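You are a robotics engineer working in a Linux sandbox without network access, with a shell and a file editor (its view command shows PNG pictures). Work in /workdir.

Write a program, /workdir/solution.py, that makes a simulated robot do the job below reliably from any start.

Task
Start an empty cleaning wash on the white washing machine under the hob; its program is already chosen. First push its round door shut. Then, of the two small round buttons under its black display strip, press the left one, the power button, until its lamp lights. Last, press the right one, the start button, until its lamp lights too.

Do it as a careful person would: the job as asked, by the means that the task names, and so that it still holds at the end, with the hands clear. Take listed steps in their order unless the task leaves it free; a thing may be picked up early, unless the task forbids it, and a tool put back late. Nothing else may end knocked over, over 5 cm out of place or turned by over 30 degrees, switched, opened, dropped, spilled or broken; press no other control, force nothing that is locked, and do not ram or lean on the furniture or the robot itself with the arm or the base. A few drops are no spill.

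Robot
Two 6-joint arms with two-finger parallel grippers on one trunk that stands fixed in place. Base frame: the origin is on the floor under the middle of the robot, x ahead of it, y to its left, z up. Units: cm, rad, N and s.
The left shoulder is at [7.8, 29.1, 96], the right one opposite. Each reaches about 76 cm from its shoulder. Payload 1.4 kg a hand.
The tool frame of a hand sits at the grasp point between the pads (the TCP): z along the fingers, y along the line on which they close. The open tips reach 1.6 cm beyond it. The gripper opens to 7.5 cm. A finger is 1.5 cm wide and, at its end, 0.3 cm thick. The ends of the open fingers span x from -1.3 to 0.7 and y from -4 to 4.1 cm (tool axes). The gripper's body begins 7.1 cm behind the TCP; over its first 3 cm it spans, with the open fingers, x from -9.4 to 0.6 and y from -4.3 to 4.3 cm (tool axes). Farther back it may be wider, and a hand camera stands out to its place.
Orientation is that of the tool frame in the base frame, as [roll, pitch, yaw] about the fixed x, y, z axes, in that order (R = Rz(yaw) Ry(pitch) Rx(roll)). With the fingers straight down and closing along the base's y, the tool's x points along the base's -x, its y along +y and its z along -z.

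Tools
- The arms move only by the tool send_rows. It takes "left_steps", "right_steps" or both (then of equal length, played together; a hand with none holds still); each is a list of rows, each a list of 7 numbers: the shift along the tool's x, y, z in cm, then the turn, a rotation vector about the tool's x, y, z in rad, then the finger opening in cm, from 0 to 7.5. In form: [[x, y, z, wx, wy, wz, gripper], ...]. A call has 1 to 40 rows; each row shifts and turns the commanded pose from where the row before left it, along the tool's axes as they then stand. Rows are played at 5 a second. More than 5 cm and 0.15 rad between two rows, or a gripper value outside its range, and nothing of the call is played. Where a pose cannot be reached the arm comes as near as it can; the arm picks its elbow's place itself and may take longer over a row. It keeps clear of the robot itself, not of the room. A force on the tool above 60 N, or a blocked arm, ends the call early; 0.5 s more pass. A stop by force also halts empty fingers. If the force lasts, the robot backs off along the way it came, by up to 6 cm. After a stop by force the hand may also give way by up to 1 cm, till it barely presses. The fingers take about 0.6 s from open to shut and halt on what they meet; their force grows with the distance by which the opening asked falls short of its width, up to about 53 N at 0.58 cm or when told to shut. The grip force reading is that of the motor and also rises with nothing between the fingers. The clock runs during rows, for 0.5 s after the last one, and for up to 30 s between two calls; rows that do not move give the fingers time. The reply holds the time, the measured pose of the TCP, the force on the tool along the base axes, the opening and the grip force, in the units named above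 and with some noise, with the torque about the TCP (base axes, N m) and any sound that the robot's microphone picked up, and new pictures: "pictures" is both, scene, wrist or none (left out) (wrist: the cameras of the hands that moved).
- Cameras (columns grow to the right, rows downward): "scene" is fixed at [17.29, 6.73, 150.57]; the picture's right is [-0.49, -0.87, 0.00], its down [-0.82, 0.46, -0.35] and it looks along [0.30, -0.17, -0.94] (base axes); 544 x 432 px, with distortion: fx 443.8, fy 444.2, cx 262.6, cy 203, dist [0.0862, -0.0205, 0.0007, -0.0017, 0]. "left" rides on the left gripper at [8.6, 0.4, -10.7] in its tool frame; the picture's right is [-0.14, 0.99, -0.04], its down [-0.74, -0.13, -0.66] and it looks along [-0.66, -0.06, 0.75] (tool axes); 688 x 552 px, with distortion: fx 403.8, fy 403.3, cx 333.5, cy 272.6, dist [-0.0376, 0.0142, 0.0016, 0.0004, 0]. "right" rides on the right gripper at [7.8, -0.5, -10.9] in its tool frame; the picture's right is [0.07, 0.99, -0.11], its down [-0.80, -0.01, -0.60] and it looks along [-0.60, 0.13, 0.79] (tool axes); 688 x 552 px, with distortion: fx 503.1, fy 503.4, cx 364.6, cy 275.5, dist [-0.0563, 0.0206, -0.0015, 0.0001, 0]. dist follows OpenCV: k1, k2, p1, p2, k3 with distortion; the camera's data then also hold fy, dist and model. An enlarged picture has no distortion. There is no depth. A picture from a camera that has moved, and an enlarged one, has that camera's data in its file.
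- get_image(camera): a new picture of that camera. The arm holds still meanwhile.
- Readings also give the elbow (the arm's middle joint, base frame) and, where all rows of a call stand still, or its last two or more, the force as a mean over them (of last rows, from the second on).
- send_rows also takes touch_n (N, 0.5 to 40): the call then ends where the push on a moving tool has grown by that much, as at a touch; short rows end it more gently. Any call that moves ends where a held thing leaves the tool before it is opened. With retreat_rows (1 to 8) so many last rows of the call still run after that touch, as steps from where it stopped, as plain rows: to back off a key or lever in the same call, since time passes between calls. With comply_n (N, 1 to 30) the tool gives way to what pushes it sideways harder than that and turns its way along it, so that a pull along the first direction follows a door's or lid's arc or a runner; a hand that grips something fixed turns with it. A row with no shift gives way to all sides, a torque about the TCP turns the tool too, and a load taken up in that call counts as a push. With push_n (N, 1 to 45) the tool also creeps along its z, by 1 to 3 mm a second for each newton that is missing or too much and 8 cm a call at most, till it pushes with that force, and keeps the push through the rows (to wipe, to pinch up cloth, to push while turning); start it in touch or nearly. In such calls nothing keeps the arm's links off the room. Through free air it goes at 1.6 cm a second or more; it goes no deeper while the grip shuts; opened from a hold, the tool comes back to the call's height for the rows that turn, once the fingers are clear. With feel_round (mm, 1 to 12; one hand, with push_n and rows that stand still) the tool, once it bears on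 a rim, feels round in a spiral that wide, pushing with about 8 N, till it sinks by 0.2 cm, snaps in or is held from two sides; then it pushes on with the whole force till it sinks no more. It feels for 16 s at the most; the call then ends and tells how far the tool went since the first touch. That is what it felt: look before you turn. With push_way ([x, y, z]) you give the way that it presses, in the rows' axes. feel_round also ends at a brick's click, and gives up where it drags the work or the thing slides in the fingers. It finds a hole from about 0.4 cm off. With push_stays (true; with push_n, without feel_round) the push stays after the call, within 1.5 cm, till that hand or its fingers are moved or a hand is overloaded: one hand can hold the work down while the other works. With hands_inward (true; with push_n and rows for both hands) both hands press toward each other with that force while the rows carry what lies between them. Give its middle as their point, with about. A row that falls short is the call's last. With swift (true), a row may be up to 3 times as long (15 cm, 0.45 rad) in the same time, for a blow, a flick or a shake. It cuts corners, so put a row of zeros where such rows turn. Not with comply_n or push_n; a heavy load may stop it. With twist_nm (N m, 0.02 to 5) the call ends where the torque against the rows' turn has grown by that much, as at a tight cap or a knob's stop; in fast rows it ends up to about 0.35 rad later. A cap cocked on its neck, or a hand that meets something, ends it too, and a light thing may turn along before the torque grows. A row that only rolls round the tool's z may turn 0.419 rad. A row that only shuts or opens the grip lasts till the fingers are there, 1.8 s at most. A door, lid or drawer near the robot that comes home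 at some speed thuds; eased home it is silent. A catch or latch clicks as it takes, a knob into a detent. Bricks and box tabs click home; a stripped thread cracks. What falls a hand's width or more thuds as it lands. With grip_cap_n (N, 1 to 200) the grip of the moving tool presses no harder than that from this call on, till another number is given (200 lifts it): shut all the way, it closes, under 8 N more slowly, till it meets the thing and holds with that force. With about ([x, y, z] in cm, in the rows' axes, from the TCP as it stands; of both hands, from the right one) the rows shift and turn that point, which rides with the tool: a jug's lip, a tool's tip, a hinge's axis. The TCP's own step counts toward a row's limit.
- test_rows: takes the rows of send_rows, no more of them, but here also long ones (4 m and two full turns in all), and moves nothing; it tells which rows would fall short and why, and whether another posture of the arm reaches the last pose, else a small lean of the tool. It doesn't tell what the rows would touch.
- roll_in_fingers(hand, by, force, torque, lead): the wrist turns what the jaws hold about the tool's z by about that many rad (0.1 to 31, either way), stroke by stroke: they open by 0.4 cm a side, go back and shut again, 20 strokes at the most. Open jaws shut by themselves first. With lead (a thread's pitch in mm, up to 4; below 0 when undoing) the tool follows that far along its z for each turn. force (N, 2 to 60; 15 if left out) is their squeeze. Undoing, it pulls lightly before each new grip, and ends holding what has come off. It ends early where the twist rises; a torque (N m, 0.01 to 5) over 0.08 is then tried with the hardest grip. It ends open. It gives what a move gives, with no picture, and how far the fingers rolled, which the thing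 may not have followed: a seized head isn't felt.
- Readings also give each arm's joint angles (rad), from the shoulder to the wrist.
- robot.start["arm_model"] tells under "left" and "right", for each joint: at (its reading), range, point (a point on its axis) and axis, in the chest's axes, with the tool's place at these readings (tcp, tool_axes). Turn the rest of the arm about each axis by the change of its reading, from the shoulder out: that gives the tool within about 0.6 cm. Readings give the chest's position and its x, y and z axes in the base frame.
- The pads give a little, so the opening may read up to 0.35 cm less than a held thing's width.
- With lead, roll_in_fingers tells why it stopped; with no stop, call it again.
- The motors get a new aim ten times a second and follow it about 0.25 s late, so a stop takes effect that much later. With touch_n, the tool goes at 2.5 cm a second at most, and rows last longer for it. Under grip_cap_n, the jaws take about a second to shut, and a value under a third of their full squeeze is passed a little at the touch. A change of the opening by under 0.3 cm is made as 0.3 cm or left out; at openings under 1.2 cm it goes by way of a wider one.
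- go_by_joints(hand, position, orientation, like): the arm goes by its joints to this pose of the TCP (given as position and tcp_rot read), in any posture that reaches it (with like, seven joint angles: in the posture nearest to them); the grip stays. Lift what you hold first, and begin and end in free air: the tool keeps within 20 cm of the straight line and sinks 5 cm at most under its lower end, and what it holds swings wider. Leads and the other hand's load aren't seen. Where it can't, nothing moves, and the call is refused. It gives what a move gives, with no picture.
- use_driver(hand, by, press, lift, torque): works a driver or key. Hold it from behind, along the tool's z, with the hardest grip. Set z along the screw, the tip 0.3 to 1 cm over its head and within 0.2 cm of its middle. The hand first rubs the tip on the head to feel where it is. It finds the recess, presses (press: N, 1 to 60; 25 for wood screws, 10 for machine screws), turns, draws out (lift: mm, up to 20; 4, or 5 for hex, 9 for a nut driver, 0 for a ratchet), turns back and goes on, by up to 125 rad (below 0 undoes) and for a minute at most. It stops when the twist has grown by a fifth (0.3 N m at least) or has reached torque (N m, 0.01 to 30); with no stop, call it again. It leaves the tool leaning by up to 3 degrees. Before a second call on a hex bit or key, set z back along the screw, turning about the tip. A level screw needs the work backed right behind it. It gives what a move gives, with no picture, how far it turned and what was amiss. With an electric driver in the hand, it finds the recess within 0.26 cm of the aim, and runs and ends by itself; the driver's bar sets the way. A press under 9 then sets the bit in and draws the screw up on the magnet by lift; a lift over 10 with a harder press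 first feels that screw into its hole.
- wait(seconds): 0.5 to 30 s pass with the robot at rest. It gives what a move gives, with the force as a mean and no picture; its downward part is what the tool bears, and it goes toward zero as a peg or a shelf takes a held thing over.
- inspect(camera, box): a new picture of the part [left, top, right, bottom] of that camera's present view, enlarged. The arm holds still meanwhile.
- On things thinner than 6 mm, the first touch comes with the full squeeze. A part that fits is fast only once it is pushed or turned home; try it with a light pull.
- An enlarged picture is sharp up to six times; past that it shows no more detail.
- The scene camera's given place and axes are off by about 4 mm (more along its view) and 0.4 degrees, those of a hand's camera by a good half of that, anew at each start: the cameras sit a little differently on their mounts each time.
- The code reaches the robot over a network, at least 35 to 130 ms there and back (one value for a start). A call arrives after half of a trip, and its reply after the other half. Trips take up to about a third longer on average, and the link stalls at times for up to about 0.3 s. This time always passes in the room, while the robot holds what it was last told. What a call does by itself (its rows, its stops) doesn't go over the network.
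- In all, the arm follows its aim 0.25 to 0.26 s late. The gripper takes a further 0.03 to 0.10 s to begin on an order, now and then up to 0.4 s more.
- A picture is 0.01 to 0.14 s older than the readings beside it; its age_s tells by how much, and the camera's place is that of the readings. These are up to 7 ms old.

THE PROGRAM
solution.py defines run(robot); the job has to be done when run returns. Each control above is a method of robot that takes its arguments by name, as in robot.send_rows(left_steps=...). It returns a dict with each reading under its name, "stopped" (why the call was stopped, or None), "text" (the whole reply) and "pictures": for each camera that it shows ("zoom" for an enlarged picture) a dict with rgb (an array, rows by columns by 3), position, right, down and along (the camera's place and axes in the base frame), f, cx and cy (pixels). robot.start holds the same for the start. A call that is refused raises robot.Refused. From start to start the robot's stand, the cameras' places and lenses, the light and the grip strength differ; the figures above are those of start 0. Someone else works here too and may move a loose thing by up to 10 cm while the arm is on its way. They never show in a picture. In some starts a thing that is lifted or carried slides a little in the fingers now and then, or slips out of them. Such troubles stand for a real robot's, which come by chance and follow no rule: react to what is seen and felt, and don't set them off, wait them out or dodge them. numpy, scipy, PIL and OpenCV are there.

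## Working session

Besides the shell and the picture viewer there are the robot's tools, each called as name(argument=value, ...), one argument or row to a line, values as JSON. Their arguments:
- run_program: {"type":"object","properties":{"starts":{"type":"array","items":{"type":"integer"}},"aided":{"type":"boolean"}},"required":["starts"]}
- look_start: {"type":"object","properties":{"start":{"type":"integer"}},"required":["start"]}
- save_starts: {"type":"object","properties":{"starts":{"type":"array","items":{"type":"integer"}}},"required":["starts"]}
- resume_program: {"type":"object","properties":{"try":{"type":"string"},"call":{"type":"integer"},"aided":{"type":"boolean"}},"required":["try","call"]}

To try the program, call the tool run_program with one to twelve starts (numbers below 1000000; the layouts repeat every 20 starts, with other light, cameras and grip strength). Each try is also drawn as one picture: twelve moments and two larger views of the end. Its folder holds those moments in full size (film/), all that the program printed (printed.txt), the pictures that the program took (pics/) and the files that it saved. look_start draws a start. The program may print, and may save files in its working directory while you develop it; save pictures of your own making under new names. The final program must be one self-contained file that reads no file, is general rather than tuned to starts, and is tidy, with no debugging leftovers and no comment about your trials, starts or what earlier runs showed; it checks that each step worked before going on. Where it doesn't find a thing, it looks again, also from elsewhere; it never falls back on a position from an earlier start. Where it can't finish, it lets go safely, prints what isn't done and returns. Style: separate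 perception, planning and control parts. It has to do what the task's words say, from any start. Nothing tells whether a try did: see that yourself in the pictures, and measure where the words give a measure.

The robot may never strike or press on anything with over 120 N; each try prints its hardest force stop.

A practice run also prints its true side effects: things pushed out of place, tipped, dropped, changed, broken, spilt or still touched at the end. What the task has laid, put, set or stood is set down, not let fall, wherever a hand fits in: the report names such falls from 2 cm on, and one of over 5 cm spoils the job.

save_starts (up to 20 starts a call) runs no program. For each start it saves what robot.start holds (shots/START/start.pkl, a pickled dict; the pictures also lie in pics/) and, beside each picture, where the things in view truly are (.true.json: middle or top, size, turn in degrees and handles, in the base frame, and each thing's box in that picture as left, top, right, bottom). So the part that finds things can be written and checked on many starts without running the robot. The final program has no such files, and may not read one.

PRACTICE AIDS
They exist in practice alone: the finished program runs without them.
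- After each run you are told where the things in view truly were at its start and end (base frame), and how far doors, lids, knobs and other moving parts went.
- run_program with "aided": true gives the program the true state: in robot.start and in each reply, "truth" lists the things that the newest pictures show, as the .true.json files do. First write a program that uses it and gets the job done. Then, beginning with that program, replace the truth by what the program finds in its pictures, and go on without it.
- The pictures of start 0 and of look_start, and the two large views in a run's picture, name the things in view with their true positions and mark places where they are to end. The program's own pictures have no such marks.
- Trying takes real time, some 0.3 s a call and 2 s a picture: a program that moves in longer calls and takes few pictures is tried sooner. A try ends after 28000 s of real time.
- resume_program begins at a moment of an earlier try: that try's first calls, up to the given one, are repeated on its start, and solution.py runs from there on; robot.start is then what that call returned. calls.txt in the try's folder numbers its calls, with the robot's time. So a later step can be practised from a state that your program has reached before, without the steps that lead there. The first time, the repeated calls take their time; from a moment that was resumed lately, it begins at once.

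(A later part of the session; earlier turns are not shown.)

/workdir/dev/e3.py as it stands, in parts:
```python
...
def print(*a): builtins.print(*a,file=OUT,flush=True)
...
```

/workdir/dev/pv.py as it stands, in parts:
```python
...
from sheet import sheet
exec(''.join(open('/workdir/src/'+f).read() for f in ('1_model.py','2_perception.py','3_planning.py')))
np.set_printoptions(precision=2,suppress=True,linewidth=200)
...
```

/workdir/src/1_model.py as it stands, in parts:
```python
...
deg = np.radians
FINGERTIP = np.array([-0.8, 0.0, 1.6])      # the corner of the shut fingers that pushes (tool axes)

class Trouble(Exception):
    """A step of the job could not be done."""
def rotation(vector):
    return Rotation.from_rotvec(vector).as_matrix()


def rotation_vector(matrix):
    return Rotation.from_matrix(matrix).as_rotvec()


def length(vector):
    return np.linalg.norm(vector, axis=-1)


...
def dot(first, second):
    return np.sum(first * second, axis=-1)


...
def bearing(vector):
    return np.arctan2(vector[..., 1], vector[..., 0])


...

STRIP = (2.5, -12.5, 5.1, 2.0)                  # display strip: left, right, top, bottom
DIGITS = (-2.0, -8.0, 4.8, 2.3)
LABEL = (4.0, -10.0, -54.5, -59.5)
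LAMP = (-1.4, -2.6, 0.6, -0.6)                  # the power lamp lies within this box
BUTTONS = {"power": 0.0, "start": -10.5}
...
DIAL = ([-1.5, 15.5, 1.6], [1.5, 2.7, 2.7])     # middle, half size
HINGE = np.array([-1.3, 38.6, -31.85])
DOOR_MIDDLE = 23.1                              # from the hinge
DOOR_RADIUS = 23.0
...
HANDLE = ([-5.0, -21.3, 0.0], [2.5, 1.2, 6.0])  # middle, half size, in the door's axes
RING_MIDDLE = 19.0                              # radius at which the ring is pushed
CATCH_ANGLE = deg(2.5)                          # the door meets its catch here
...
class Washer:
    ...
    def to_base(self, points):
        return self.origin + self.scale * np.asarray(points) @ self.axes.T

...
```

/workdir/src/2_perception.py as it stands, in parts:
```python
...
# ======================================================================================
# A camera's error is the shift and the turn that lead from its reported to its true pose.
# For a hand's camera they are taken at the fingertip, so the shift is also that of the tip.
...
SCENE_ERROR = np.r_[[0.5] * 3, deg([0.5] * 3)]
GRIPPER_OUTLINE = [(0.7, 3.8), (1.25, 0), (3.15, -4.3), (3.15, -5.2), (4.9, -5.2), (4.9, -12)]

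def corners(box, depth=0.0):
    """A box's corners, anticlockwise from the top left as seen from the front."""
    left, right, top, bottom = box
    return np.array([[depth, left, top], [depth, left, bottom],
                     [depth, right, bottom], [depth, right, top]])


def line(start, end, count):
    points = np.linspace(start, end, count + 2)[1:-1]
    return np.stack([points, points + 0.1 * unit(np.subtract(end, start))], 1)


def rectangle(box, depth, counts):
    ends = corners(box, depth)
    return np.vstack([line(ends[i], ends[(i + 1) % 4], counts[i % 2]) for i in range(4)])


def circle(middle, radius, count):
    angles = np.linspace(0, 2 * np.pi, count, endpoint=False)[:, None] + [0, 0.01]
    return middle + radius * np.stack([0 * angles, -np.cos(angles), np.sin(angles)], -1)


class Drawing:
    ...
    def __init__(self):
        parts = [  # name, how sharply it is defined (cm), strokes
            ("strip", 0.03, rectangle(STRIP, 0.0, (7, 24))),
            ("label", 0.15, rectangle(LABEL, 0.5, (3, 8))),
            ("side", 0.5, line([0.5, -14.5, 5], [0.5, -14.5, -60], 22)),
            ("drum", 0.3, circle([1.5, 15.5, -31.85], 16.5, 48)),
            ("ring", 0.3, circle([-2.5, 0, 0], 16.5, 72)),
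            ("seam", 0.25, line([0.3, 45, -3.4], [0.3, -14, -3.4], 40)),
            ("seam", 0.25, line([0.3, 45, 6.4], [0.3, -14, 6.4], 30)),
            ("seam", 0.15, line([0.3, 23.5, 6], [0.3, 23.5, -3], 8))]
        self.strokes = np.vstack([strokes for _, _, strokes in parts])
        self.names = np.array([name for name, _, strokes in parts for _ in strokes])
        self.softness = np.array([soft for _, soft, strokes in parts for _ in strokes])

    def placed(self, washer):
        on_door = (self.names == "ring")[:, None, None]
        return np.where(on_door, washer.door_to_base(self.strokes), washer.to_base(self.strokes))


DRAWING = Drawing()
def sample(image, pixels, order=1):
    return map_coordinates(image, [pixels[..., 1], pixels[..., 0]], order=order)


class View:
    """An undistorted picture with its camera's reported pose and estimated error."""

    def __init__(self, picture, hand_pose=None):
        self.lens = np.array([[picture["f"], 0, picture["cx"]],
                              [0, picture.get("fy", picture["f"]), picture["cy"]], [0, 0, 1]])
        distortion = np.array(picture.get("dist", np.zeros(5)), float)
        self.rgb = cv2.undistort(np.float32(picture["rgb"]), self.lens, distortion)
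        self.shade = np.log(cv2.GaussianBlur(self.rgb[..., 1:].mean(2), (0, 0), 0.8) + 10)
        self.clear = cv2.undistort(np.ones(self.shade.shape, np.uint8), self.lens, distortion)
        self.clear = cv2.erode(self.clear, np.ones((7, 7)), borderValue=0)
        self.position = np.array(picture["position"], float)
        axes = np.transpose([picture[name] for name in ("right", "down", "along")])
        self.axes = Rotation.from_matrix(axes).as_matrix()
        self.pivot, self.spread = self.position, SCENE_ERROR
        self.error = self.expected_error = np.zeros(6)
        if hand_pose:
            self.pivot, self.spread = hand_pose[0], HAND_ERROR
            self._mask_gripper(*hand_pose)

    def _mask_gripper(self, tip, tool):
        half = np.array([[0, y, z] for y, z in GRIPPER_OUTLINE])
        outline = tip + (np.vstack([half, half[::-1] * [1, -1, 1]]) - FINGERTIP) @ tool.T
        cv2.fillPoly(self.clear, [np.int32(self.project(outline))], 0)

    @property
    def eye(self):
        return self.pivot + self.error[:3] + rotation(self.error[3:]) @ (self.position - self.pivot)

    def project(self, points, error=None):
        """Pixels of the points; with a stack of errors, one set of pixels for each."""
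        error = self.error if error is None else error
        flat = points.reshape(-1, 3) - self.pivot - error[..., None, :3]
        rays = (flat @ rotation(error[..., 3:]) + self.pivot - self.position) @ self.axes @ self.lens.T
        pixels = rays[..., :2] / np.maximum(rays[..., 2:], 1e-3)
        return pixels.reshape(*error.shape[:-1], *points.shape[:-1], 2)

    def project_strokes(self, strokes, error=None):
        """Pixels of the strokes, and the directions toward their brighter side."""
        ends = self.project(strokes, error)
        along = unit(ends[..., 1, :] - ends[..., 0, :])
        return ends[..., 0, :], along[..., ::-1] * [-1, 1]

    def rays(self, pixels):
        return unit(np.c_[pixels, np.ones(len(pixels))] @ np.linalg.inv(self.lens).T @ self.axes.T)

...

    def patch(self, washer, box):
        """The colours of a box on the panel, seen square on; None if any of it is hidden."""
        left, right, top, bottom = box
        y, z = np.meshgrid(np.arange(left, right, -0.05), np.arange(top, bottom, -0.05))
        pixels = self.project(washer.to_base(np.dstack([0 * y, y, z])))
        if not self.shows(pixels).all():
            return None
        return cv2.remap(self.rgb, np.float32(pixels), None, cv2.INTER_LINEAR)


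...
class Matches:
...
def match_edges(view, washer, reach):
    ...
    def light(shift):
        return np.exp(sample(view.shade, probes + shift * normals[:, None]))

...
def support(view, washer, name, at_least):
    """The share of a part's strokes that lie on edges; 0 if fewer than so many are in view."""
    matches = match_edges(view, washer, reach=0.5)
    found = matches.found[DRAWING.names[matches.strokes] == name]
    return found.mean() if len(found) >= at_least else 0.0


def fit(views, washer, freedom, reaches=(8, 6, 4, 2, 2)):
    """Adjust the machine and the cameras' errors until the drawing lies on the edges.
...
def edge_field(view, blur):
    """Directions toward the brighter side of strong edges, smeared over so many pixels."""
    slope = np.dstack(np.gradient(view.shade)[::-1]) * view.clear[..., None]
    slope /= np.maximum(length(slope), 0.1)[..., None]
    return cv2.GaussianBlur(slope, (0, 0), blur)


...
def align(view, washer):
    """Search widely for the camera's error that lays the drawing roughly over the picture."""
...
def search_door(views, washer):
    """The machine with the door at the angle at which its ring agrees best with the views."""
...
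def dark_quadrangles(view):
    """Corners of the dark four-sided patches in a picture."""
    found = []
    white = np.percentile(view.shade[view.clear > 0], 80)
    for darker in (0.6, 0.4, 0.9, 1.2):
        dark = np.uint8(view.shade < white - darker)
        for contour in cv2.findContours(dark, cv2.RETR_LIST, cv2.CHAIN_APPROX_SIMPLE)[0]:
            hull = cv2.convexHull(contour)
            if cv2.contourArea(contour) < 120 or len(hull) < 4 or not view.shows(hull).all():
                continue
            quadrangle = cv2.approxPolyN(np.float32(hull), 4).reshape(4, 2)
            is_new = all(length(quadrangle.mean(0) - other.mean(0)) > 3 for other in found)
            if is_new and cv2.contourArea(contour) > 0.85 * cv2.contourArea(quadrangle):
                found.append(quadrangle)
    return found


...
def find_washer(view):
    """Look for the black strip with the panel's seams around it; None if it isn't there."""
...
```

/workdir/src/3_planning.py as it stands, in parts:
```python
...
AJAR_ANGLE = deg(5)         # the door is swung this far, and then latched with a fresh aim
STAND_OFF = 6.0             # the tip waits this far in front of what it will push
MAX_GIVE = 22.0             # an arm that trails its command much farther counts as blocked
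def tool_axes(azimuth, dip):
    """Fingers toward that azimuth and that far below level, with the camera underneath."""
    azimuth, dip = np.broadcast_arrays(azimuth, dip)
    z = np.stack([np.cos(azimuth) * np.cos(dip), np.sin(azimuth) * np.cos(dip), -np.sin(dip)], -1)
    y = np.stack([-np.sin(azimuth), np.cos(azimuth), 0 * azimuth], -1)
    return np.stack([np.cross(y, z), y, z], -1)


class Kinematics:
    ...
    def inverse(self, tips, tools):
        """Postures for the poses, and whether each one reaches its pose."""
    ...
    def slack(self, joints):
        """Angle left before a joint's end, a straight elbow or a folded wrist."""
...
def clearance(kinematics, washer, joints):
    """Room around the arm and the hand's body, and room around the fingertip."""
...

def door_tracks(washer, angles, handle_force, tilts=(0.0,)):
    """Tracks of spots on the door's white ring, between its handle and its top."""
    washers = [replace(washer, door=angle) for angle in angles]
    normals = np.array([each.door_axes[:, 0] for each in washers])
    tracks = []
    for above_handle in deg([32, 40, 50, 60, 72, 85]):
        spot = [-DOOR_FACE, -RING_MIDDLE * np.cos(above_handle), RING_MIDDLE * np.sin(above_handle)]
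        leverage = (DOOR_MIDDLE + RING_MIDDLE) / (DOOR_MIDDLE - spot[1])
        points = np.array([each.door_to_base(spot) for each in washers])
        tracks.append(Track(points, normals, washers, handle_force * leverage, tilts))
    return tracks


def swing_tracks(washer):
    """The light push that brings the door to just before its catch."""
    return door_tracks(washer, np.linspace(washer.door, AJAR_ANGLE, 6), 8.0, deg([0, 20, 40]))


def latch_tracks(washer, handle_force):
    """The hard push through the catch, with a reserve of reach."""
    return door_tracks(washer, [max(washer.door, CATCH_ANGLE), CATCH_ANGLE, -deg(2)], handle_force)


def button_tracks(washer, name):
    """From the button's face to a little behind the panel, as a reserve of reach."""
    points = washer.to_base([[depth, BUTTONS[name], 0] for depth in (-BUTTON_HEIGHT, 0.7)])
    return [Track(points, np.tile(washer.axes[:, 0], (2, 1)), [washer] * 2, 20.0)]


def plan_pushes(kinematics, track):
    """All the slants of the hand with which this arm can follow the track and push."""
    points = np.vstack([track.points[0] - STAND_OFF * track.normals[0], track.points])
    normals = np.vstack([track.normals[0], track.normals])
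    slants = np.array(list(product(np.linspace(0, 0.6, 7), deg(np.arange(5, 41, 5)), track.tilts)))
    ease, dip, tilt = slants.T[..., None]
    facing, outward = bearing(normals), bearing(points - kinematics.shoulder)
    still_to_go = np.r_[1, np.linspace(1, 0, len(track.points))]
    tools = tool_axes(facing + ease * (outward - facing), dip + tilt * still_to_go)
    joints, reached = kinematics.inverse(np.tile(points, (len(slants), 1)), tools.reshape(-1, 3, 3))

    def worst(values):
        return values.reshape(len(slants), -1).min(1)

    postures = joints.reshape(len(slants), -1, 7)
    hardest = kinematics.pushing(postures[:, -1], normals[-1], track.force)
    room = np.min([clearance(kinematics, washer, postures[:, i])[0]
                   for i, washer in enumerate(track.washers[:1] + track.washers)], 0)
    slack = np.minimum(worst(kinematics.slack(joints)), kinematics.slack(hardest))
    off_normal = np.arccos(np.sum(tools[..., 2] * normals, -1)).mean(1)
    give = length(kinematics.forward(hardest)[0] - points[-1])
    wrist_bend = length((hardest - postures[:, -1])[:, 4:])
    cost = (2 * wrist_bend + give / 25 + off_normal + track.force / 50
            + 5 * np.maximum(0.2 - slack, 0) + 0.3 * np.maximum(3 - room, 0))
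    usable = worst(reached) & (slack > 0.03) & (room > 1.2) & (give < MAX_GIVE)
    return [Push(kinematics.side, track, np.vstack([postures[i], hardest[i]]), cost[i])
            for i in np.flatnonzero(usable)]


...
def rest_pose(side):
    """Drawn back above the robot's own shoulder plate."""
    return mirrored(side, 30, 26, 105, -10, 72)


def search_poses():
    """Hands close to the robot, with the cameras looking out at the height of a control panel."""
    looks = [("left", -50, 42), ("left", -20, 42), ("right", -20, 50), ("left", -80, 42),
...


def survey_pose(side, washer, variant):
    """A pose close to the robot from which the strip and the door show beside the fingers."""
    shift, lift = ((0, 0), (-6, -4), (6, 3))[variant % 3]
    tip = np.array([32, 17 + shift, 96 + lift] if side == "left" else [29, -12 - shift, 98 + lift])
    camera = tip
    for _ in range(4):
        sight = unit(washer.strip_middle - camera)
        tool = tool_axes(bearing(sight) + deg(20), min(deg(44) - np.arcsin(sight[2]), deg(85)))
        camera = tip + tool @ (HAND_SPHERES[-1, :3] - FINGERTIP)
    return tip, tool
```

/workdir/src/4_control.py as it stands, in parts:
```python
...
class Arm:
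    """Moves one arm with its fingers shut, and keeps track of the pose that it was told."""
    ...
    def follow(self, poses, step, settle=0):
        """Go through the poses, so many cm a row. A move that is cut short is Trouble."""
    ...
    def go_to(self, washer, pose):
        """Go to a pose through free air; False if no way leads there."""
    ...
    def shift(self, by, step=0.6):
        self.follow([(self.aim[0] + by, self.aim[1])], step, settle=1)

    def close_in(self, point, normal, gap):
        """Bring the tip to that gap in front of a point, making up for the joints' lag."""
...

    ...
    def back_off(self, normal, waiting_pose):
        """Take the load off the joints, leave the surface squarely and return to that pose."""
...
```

View /workdir/dev/s.png

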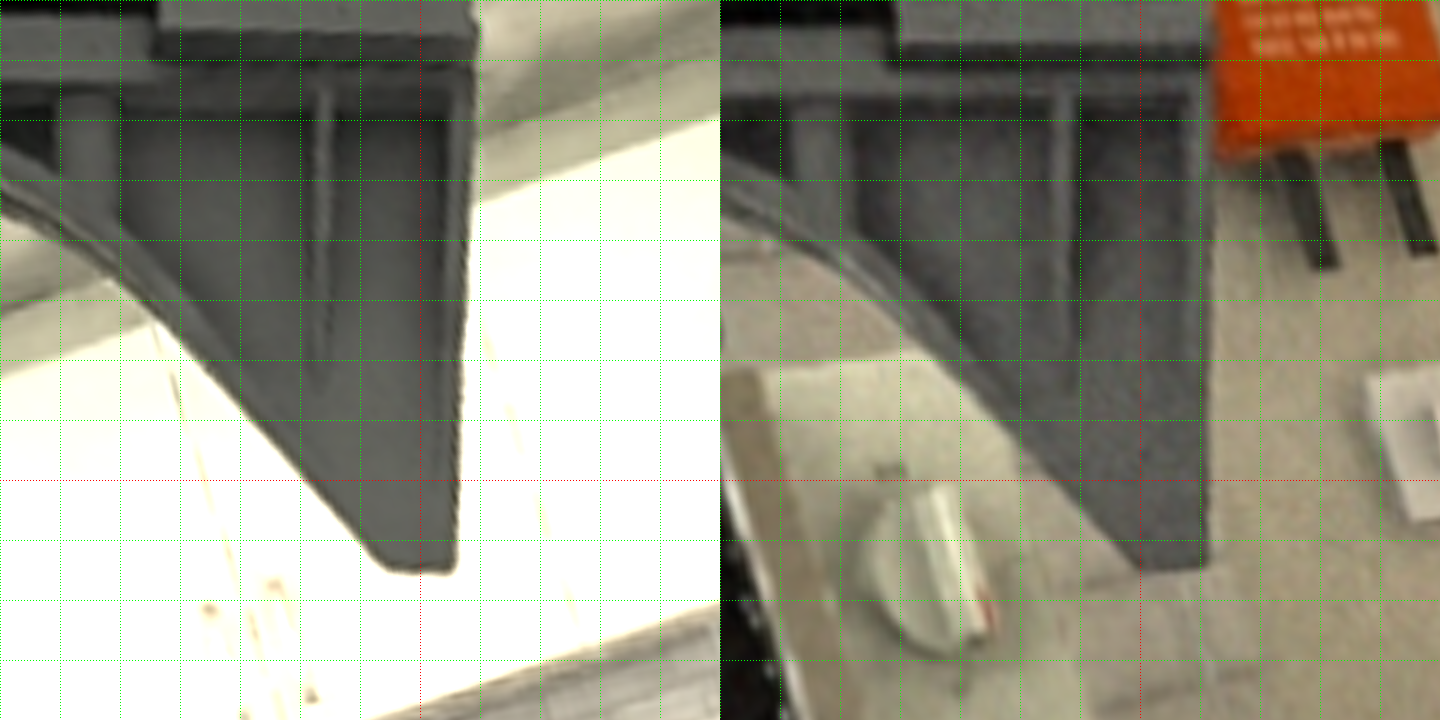

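```bash
cd /workdir && python3 - <<'E'
def sub(f,*pairs):
    s=open(f).read()
    for a,b in pairs:
        assert s.count(a)==1,(f,a,s.count(a)); s=s.replace(a,b)
    open(f,'w').write(s)
def between(f,a,b,new):
    s=open(f).read(); i=s.index(a); j=s.index(b,i) if b else len(s); open(f,'w').write(s[:i]+new+s[j:])
open('dev/ed.py','w').write('''def sub(f,*pairs):
    s=open(f).read()
    for a,b in pairs:
        assert s.count(a)==1,(f,a,s.count(a)); s=s.replace(a,b)
    open(f,'w').write(s)
def between(f,a,b,new):
    s=open(f).read(); i=s.index(a); j=s.index(b,i) if b else len(s); open(f,'w').write(s[:i]+new+s[j:])
M,P,L,C,J=('/workdir/src/'+n for n in ('1_model.py','2_perception.py','3_planning.py','4_control.py','5_job.py'))
''')
M,P,L,C=('src/'+n for n in ('1_model.py','2_perception.py','3_planning.py','4_control.py'))
sub(M,("[-0.8, 0.0, 1.6]","[-0.5, 0.0, 1.6]"),("STRIP = (2.5, -12.5, 5.1, 2.0)  ","STRIP = (2.5, -12.5, 5.12, 1.98)"),
 ("LABEL = (4.0, -10.0, -54.5, -59.5)","LABEL = (3.55, -11.5, -54.0, -60.4)"),("DOOR_MIDDLE = 23.1","DOOR_MIDDLE = 23.6"),("38.6, -31.85","38.6, -31.95"),("RING_MIDDLE = 19.0","RING_MIDDLE = 19.6"))
between(P,'            ("label", 0.15','        self.strokes =','''            ("label", 0.1, rectangle(LABEL, 0.3, (4, 8))),
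            ("side", 0.4, line([0.45, -14.95, 5], [0.45, -14.95, -60], 22)),
            ("drum", 0.2, circle([1.4, 15.05, -31.95], 17.0, 48)),
            ("ring", 0.2, circle([-2.45, 0, 0], 17.1, 72)),
            ("seam", 0.2, line([0.3, 44, -3.55], [0.3, -14, -3.55], 40)),
            ("seam", 0.2, line([0.35, 44, 6.75], [0.35, -14, 6.75], 30)),
            ("seam", 0.15, line([0.05, 23.3, 6], [0.05, 23.3, -3], 8))]
''')
between(P,"# A camera's error","GRIPPER_OUTLINE",'''# A hand's error is the shift and the turn, at its fingertip, from its reported pose to its
# true one. Its camera rides with it, so fitting a picture tells where the tip really is.

HAND_ERROR = np.r_[[0.8] * 3, deg([3.0] * 3)]       # standard deviations
''')
between(P,"class View:","    @property\n    def eye",'''class View:
    """An undistorted picture from a hand's camera, with that hand's pose and estimated error."""

    def __init__(self, picture, tip, tool):
        self.tip, self.tool = tip, tool
        self.error = self.expected_error = np.zeros(6)
        self.spread = HAND_ERROR
        self.position = np.array(picture["position"], float)
        axes = np.transpose([picture[name] for name in ("right", "down", "along")])
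        self.axes = Rotation.from_matrix(axes).as_matrix()
        self.lens = np.array([[picture["f"], 0, picture["cx"]],
                              [0, picture.get("fy", picture["f"]), picture["cy"]], [0, 0, 1]])
        distortion = np.array(picture.get("dist", np.zeros(5)), float)
        self.rgb = cv2.undistort(np.float32(picture["rgb"]), self.lens, distortion)
        self.light = cv2.GaussianBlur(self.rgb[..., 1:].mean(2), (0, 0), 0.8) + 10
        self.clear = self._beside_gripper(distortion)

    def _beside_gripper(self, distortion):
        """A mask of the pixels that show the room."""
        frame = cv2.undistort(np.ones(self.light.shape, np.uint8), self.lens, distortion)
        frame = cv2.erode(frame, np.ones((7, 7)), borderValue=0)
        half = np.array([[0, y, z] for y, z in GRIPPER_OUTLINE])
        outline = self.tip + (np.vstack([half, half[::-1] * [1, -1, 1]]) - FINGERTIP) @ self.tool.T
        return cv2.fillPoly(frame, [np.int32(self.project(outline))], 0)

    def follow_on(self, earlier):
        """The hand has hardly moved since that view, so its error is much the same."""
        self.error = self.expected_error = earlier.error
        self.spread = HAND_ERROR / 4

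''')
between(P,"    @property\n    def eye","    def project_strokes",'''    @property
    def eye(self):
        return self.tip + self.error[:3] + rotation(self.error[3:]) @ (self.position - self.tip)

    def project(self, points, error=None):
        """Pixels of the points; with a stack of errors, one set of pixels for each."""
        error = self.error if error is None else error
        from_tip = (points.reshape(-1, 3) - self.tip - error[..., None, :3]) @ rotation(error[..., 3:])
        rays = (from_tip + self.tip - self.position) @ self.axes @ self.lens.T
        pixels = np.where(rays[..., 2:] > 0.1, rays[..., :2] / np.maximum(rays[..., 2:], 0.1), -1e4)
        return pixels.reshape(*error.shape[:-1], *points.shape[:-1], 2)

''')
sub(P,("    def patch(self",'''    def margins(self, points, tips, tools):
        """By how many pixels the points would be in view with the hand at each of these poses."""
        moves = np.hstack([tips - self.tip, rotation_vector(tools @ self.tool.T)])
        return sample(cv2.distanceTransform(self.clear, cv2.DIST_L2, 3), self.project(points, moves))

    def patch(self'''),
 ("np.exp(sample(view.shade, probes + shift * normals[:, None]))","sample(view.light, probes + shift * normals[:, None])"),
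 ("np.gradient(view.shade)","np.gradient(np.log(view.light))"),
 ("np.percentile(view.shade[","np.percentile(view.light["),("for darker in (0.6, 0.4, 0.9, 1.2):","for share in (0.55, 0.67, 0.4, 0.3):"),("view.shade < white - darker","view.light < share * white"))
open(P,'a').write('''def measure_washer(views, guess):
    """The machine and its door from views of the whole front; None if they don't bear it out."""
    washer = guess
    for _ in range(2):
        for view in views:
            align(view, washer)
            fit([view], washer, [3, 3, 3, deg(4), 0, 0], reaches=(8, 4))
        washer = search_door(views, fit(views, washer, [3, 3, 3, deg(4), 0, 0]))
    washer = fit(views, replace(washer, scale=1.0), [3, 3, 3, deg(4), deg(4), 0.01])
    strip_fits = min(support(view, washer, "strip", 30) for view in views) > 0.85
    door_fits = max(support(view, washer, "ring", 20) for view in views) > 0.7
    return washer if strip_fits and door_fits else None


def locate_hand(view, washer, part):
    """Estimate the hand's error from a view of that part; False if the part isn't seen."""
    align(view, washer)
    return support(view, fit([view], washer, [0, 0, 0, 0, deg(2), 0]), part, 12) > 0.75


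def lamp_is_lit(patch):
    """Whether a patch of the white panel holds a bright green dot."""
    green = cv2.GaussianBlur(patch[..., 1], (0, 0), 1.5)
    return green.max() > 1.15 * np.median(green)


def lit_digits(patch):
    """Each spot's glow on the display, from 0 to 1."""
    return np.clip((cv2.GaussianBlur(patch[..., 0], (0, 0), 1.5) - 60) / 120, 0, 1)


def digits_differ(first, second):
    return np.mean(np.abs(lit_digits(first) - lit_digits(second)) > 0.5) > 0.003


''')
sub(P,('''            fit([view], washer, [3, 3, 3, deg(4), 0, 0], reaches=(8, 4))
''',''))

sub(L,("def door_tracks(washer, angles, handle_force, tilts=(0.0,)):\n    \"\"\"Tracks of spots on the door's white ring, between its handle and its top.\"\"\"",
       "def door_tracks(washer, angles, spots, handle_force, tilts=(0.0,)):\n    \"\"\"Tracks of spots on the door's white ring, given as angles up from its handle.\"\"\""),
 ("in deg([32, 40, 50, 60, 72, 85]):","in spots:"),
 ("    return door_tracks(washer, np.linspace(washer.door, AJAR_ANGLE, 6), 8.0, deg([0, 20, 40]))",
  "    angles = np.linspace(washer.door, AJAR_ANGLE, 5)\n    return door_tracks(washer, angles, deg([36, 52, 70]), 8.0, tilts=deg([0, 20, 40]))"),
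 ("    return door_tracks(washer, [max(washer.door, CATCH_ANGLE), CATCH_ANGLE, -deg(2)], handle_force)",
  "    angles = [max(washer.door, CATCH_ANGLE), CATCH_ANGLE, -deg(2)]\n    return door_tracks(washer, angles, deg([32, 40, 50]), handle_force)"),
 ("[[depth, BUTTONS[name], 0] for","[[depth, BUTTONS[name], AIM_ABOVE] for"),
 ("STAND_OFF = 6.0 ","AIM_ABOVE = 0.3             # the fingers' flat end lies below the corner that is aimed\nSTAND_OFF = 6.0 "),
 ("np.arccos(np.sum(tools[..., 2] * normals, -1))","np.arccos(dot(tools[..., 2], normals))"),
 ('"""All the slants of the hand with which this arm can follow the track and push."""','"""Some slants of the hand, the best first, with which this arm can follow the track."""'),
 ("            for i in np.flatnonzero(usable)]","            for i in np.argsort(cost) if usable[i]][:16:3]"))
between(L,"def survey_pose",None,'''def plan_looks(kinematics, joints, camera, washer, tips, needed, wanted):
    """Postures, the best first, from which the camera shows these points beside the fingers."""
    slants = np.array(list(product(deg(np.arange(-30, 31, 6)), deg(np.arange(10, 96, 5)))))
    tips, (aside, dip) = np.repeat(tips, len(slants), 0), np.tile(slants, (len(tips), 1)).T
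    tools = tool_axes(bearing(needed.mean(0) - tips) + aside, dip)
    score = (2 * np.minimum(camera.margins(needed, tips, tools).min(1), 45)
             + np.minimum(camera.margins(wanted, tips, tools), 45).mean(1))
    postures, reached = kinematics.inverse(tips, tools)
    room = np.minimum(*clearance(kinematics, washer, postures))
    usable = reached & (kinematics.slack(postures) > 0.03) & (room > 4)
    return [postures[i] for i in np.argsort(2 * length(postures - joints) - score) if usable[i]][:8]


def survey_looks(kinematics, joints, camera, washer, attempt):
    """Looks at the whole front from close to the robot; from another place at each attempt."""
    sign = 1 if kinematics.side == "left" else -1
    tips = np.array(list(product([31], [sign * (15, 24, 11)[attempt % 3]], [97, 103, 109])), float)
    wanted = DRAWING.placed(washer)[np.isin(DRAWING.names, ["ring", "label"]), 0]
    return plan_looks(kinematics, joints, camera, washer, tips, washer.to_base(corners(STRIP)), wanted)


def panel_looks(kinematics, joints, camera, washer, attempt):
    """Looks at the display and the lamp from nearby; from another place at each attempt."""
    tips = washer.to_base(list(product([-10 - 3 * attempt], [-2, -8], [4, 9])))
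    needed = washer.to_base(np.vstack([corners(DIGITS), corners(LAMP)]))
    return plan_looks(kinematics, joints, camera, washer, tips, needed, washer.to_base(corners(STRIP)))


''')
E
cat > src/5_job.py <<'E'
# ======================================================================================
# The job
# ======================================================================================

class Job:
    def __init__(self, robot):
        self.robot = robot
        self.arms = {side: Arm(robot, side) for side in ("right", "left")}
        self.washer = None

    # Looking

    def find_machine(self):
        for arm in self.arms.values():
            arm.follow([rest_pose(arm.side)], step=3.0)
        for side, pose in search_poses():
            arm = self.arms[side]
            self.draw_back(but=arm)
            if arm.go_to(None, pose):
                guess = find_washer(arm.look())
                if guess and self.survey(replace(guess, door=deg(20))):
                    return
        raise Trouble("the washing machine was not found")

    def look(self, arm, planner, washer, attempt):
        for posture in planner(arm.kinematics, arm.joints, arm.camera, washer, attempt):
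            if arm.take_posture(washer, posture):
                return arm.look()
        return None

    def survey(self, guess):
        """Measure the machine and its door with both hands' cameras."""
        for attempt in range(3):
            views = [self.look(arm, survey_looks, guess, attempt) for arm in self.arms.values()]
            washer = any(views) and measure_washer([view for view in views if view], guess)
            if washer:
                self.washer = washer
                return True
        return False

    def look_at_panel(self, arm):
        for attempt in range(3):
            view = self.look(arm, panel_looks, self.washer, attempt)
            if view and locate_hand(view, self.washer, "strip") and all(
                    view.patch(self.washer, box) is not None for box in (LAMP, DIGITS)):
                return view
        raise Trouble("the display is not in view")

    def take_aim(self, arm, part, normal):
        """A view of the part that tells where the fingertip really is."""
        for _ in range(3):
            view = arm.look()
            if locate_hand(view, self.washer, part):
                return view
            arm.shift(-1.5 * normal)
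        raise Trouble(f"the {part} is not where it was seen")

    # Moving

    def draw_back(self, but=None):
        for arm in self.arms.values():
            if arm is not but:
                arm.go_to(self.washer, rest_pose(arm.side))

    def approach(self, tracks, attempt):
        """Bring the arm that is best at it before one of the tracks; the other arm every other time."""
        pushes = sorted((push for arm in self.arms.values() for track in tracks
                         for push in plan_pushes(arm.kinematics, track)), key=lambda push: push.cost)
        if attempt % 2:
            pushes = sorted(pushes, key=lambda push: push.side == pushes[0].side)
        for push in pushes:
            arm = self.arms[push.side]
            self.draw_back(but=arm)
            if arm.take_posture(self.washer, push.postures[0], then=push.postures[1:]):
                return arm, push
        raise Trouble("neither arm reaches it")

    def swing_door(self, attempt):
        arm, push = self.approach(swing_tracks(self.washer), attempt)
        offset = self.take_aim(arm, "ring", push.track.normals[0]).error[:3]
        poses = [(tip - offset, tool) for tip, tool in arm.kinematics.poses(push.postures[1:-1])]
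        try:
            arm.follow(poses, step=1.0)
            self.washer = push.track.washers[-1]
        finally:
            arm.shift(-STAND_OFF * push.track.normals[-1], step=1.5)

    def latch_door(self, attempt):
        """Press the door home. True if its catch was heard."""
        arm, push = self.approach(latch_tracks(self.washer, 30 if attempt % 2 else 42), attempt)
        normal, waiting_pose = push.track.normals[1], arm.aim
        door, catch, _ = push.track.points - self.take_aim(arm, "ring", normal).error[:3]
        try:
            arm.close_in(door, normal, 2.0)
            return arm.press(catch, normal, beyond=4.0, force=50)
        finally:
            arm.back_off(normal, waiting_pose)

    def press_button(self, name, attempt):
        """Press a button once, and return the arm that did."""
        arm, push = self.approach(button_tracks(self.washer, name), attempt)
        normal, button, waiting_pose = push.track.normals[0], push.track.points[0], arm.aim
        view = self.take_aim(arm, "strip", normal)
        try:
            for gap in (3.5, 2.2):
                arm.close_in(button - view.error[:3], normal, gap)
            closer = arm.look()
            closer.follow_on(view)
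            if locate_hand(closer, self.washer, "strip"):
                view = closer
            arm.press(button - view.error[:3], normal, beyond=1.5, force=20 + 10 * attempt)
            self.robot.wait(seconds=0.5 + attempt)
        finally:
            arm.back_off(normal, waiting_pose)
        return arm

    # The steps. Each makes one attempt and tells whether it has worked.

    def shut_door(self, attempt):
        if attempt or self.washer.door > 2 * AJAR_ANGLE:
            self.swing_door(attempt)
            self.check_door()
        clicked = self.latch_door(attempt)
        return self.check_door() < CATCH_ANGLE * (0.8 if clicked else 0.3)

    def check_door(self):
        self.draw_back()
        if not self.survey(self.washer):
            raise Trouble("the door is not in view")
        return self.washer.door

    def switch_on(self, attempt):
        view = self.look_at_panel(self.press_button("power", attempt))
        return lamp_is_lit(view.patch(self.washer, LAMP))

    def start_wash(self, attempt):
        arm = self.press_button("start", attempt)
        first = self.look_at_panel(arm)
        for _ in range(4):
            self.robot.wait(seconds=2.5)
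            later = arm.look()
            later.follow_on(first)
            if digits_differ(first.patch(self.washer, DIGITS), later.patch(self.washer, DIGITS)):
                return True
        return False


def run(robot):
    job = Job(robot)
    job.find_machine()
    print(job.shut_door(0), job.switch_on(0), job.start_wash(0))
    job.draw_back()
E
sed -n 1,200p src/4_control.py | head -5
```

```text
# ======================================================================================
# Control
# ======================================================================================

class Arm:
```

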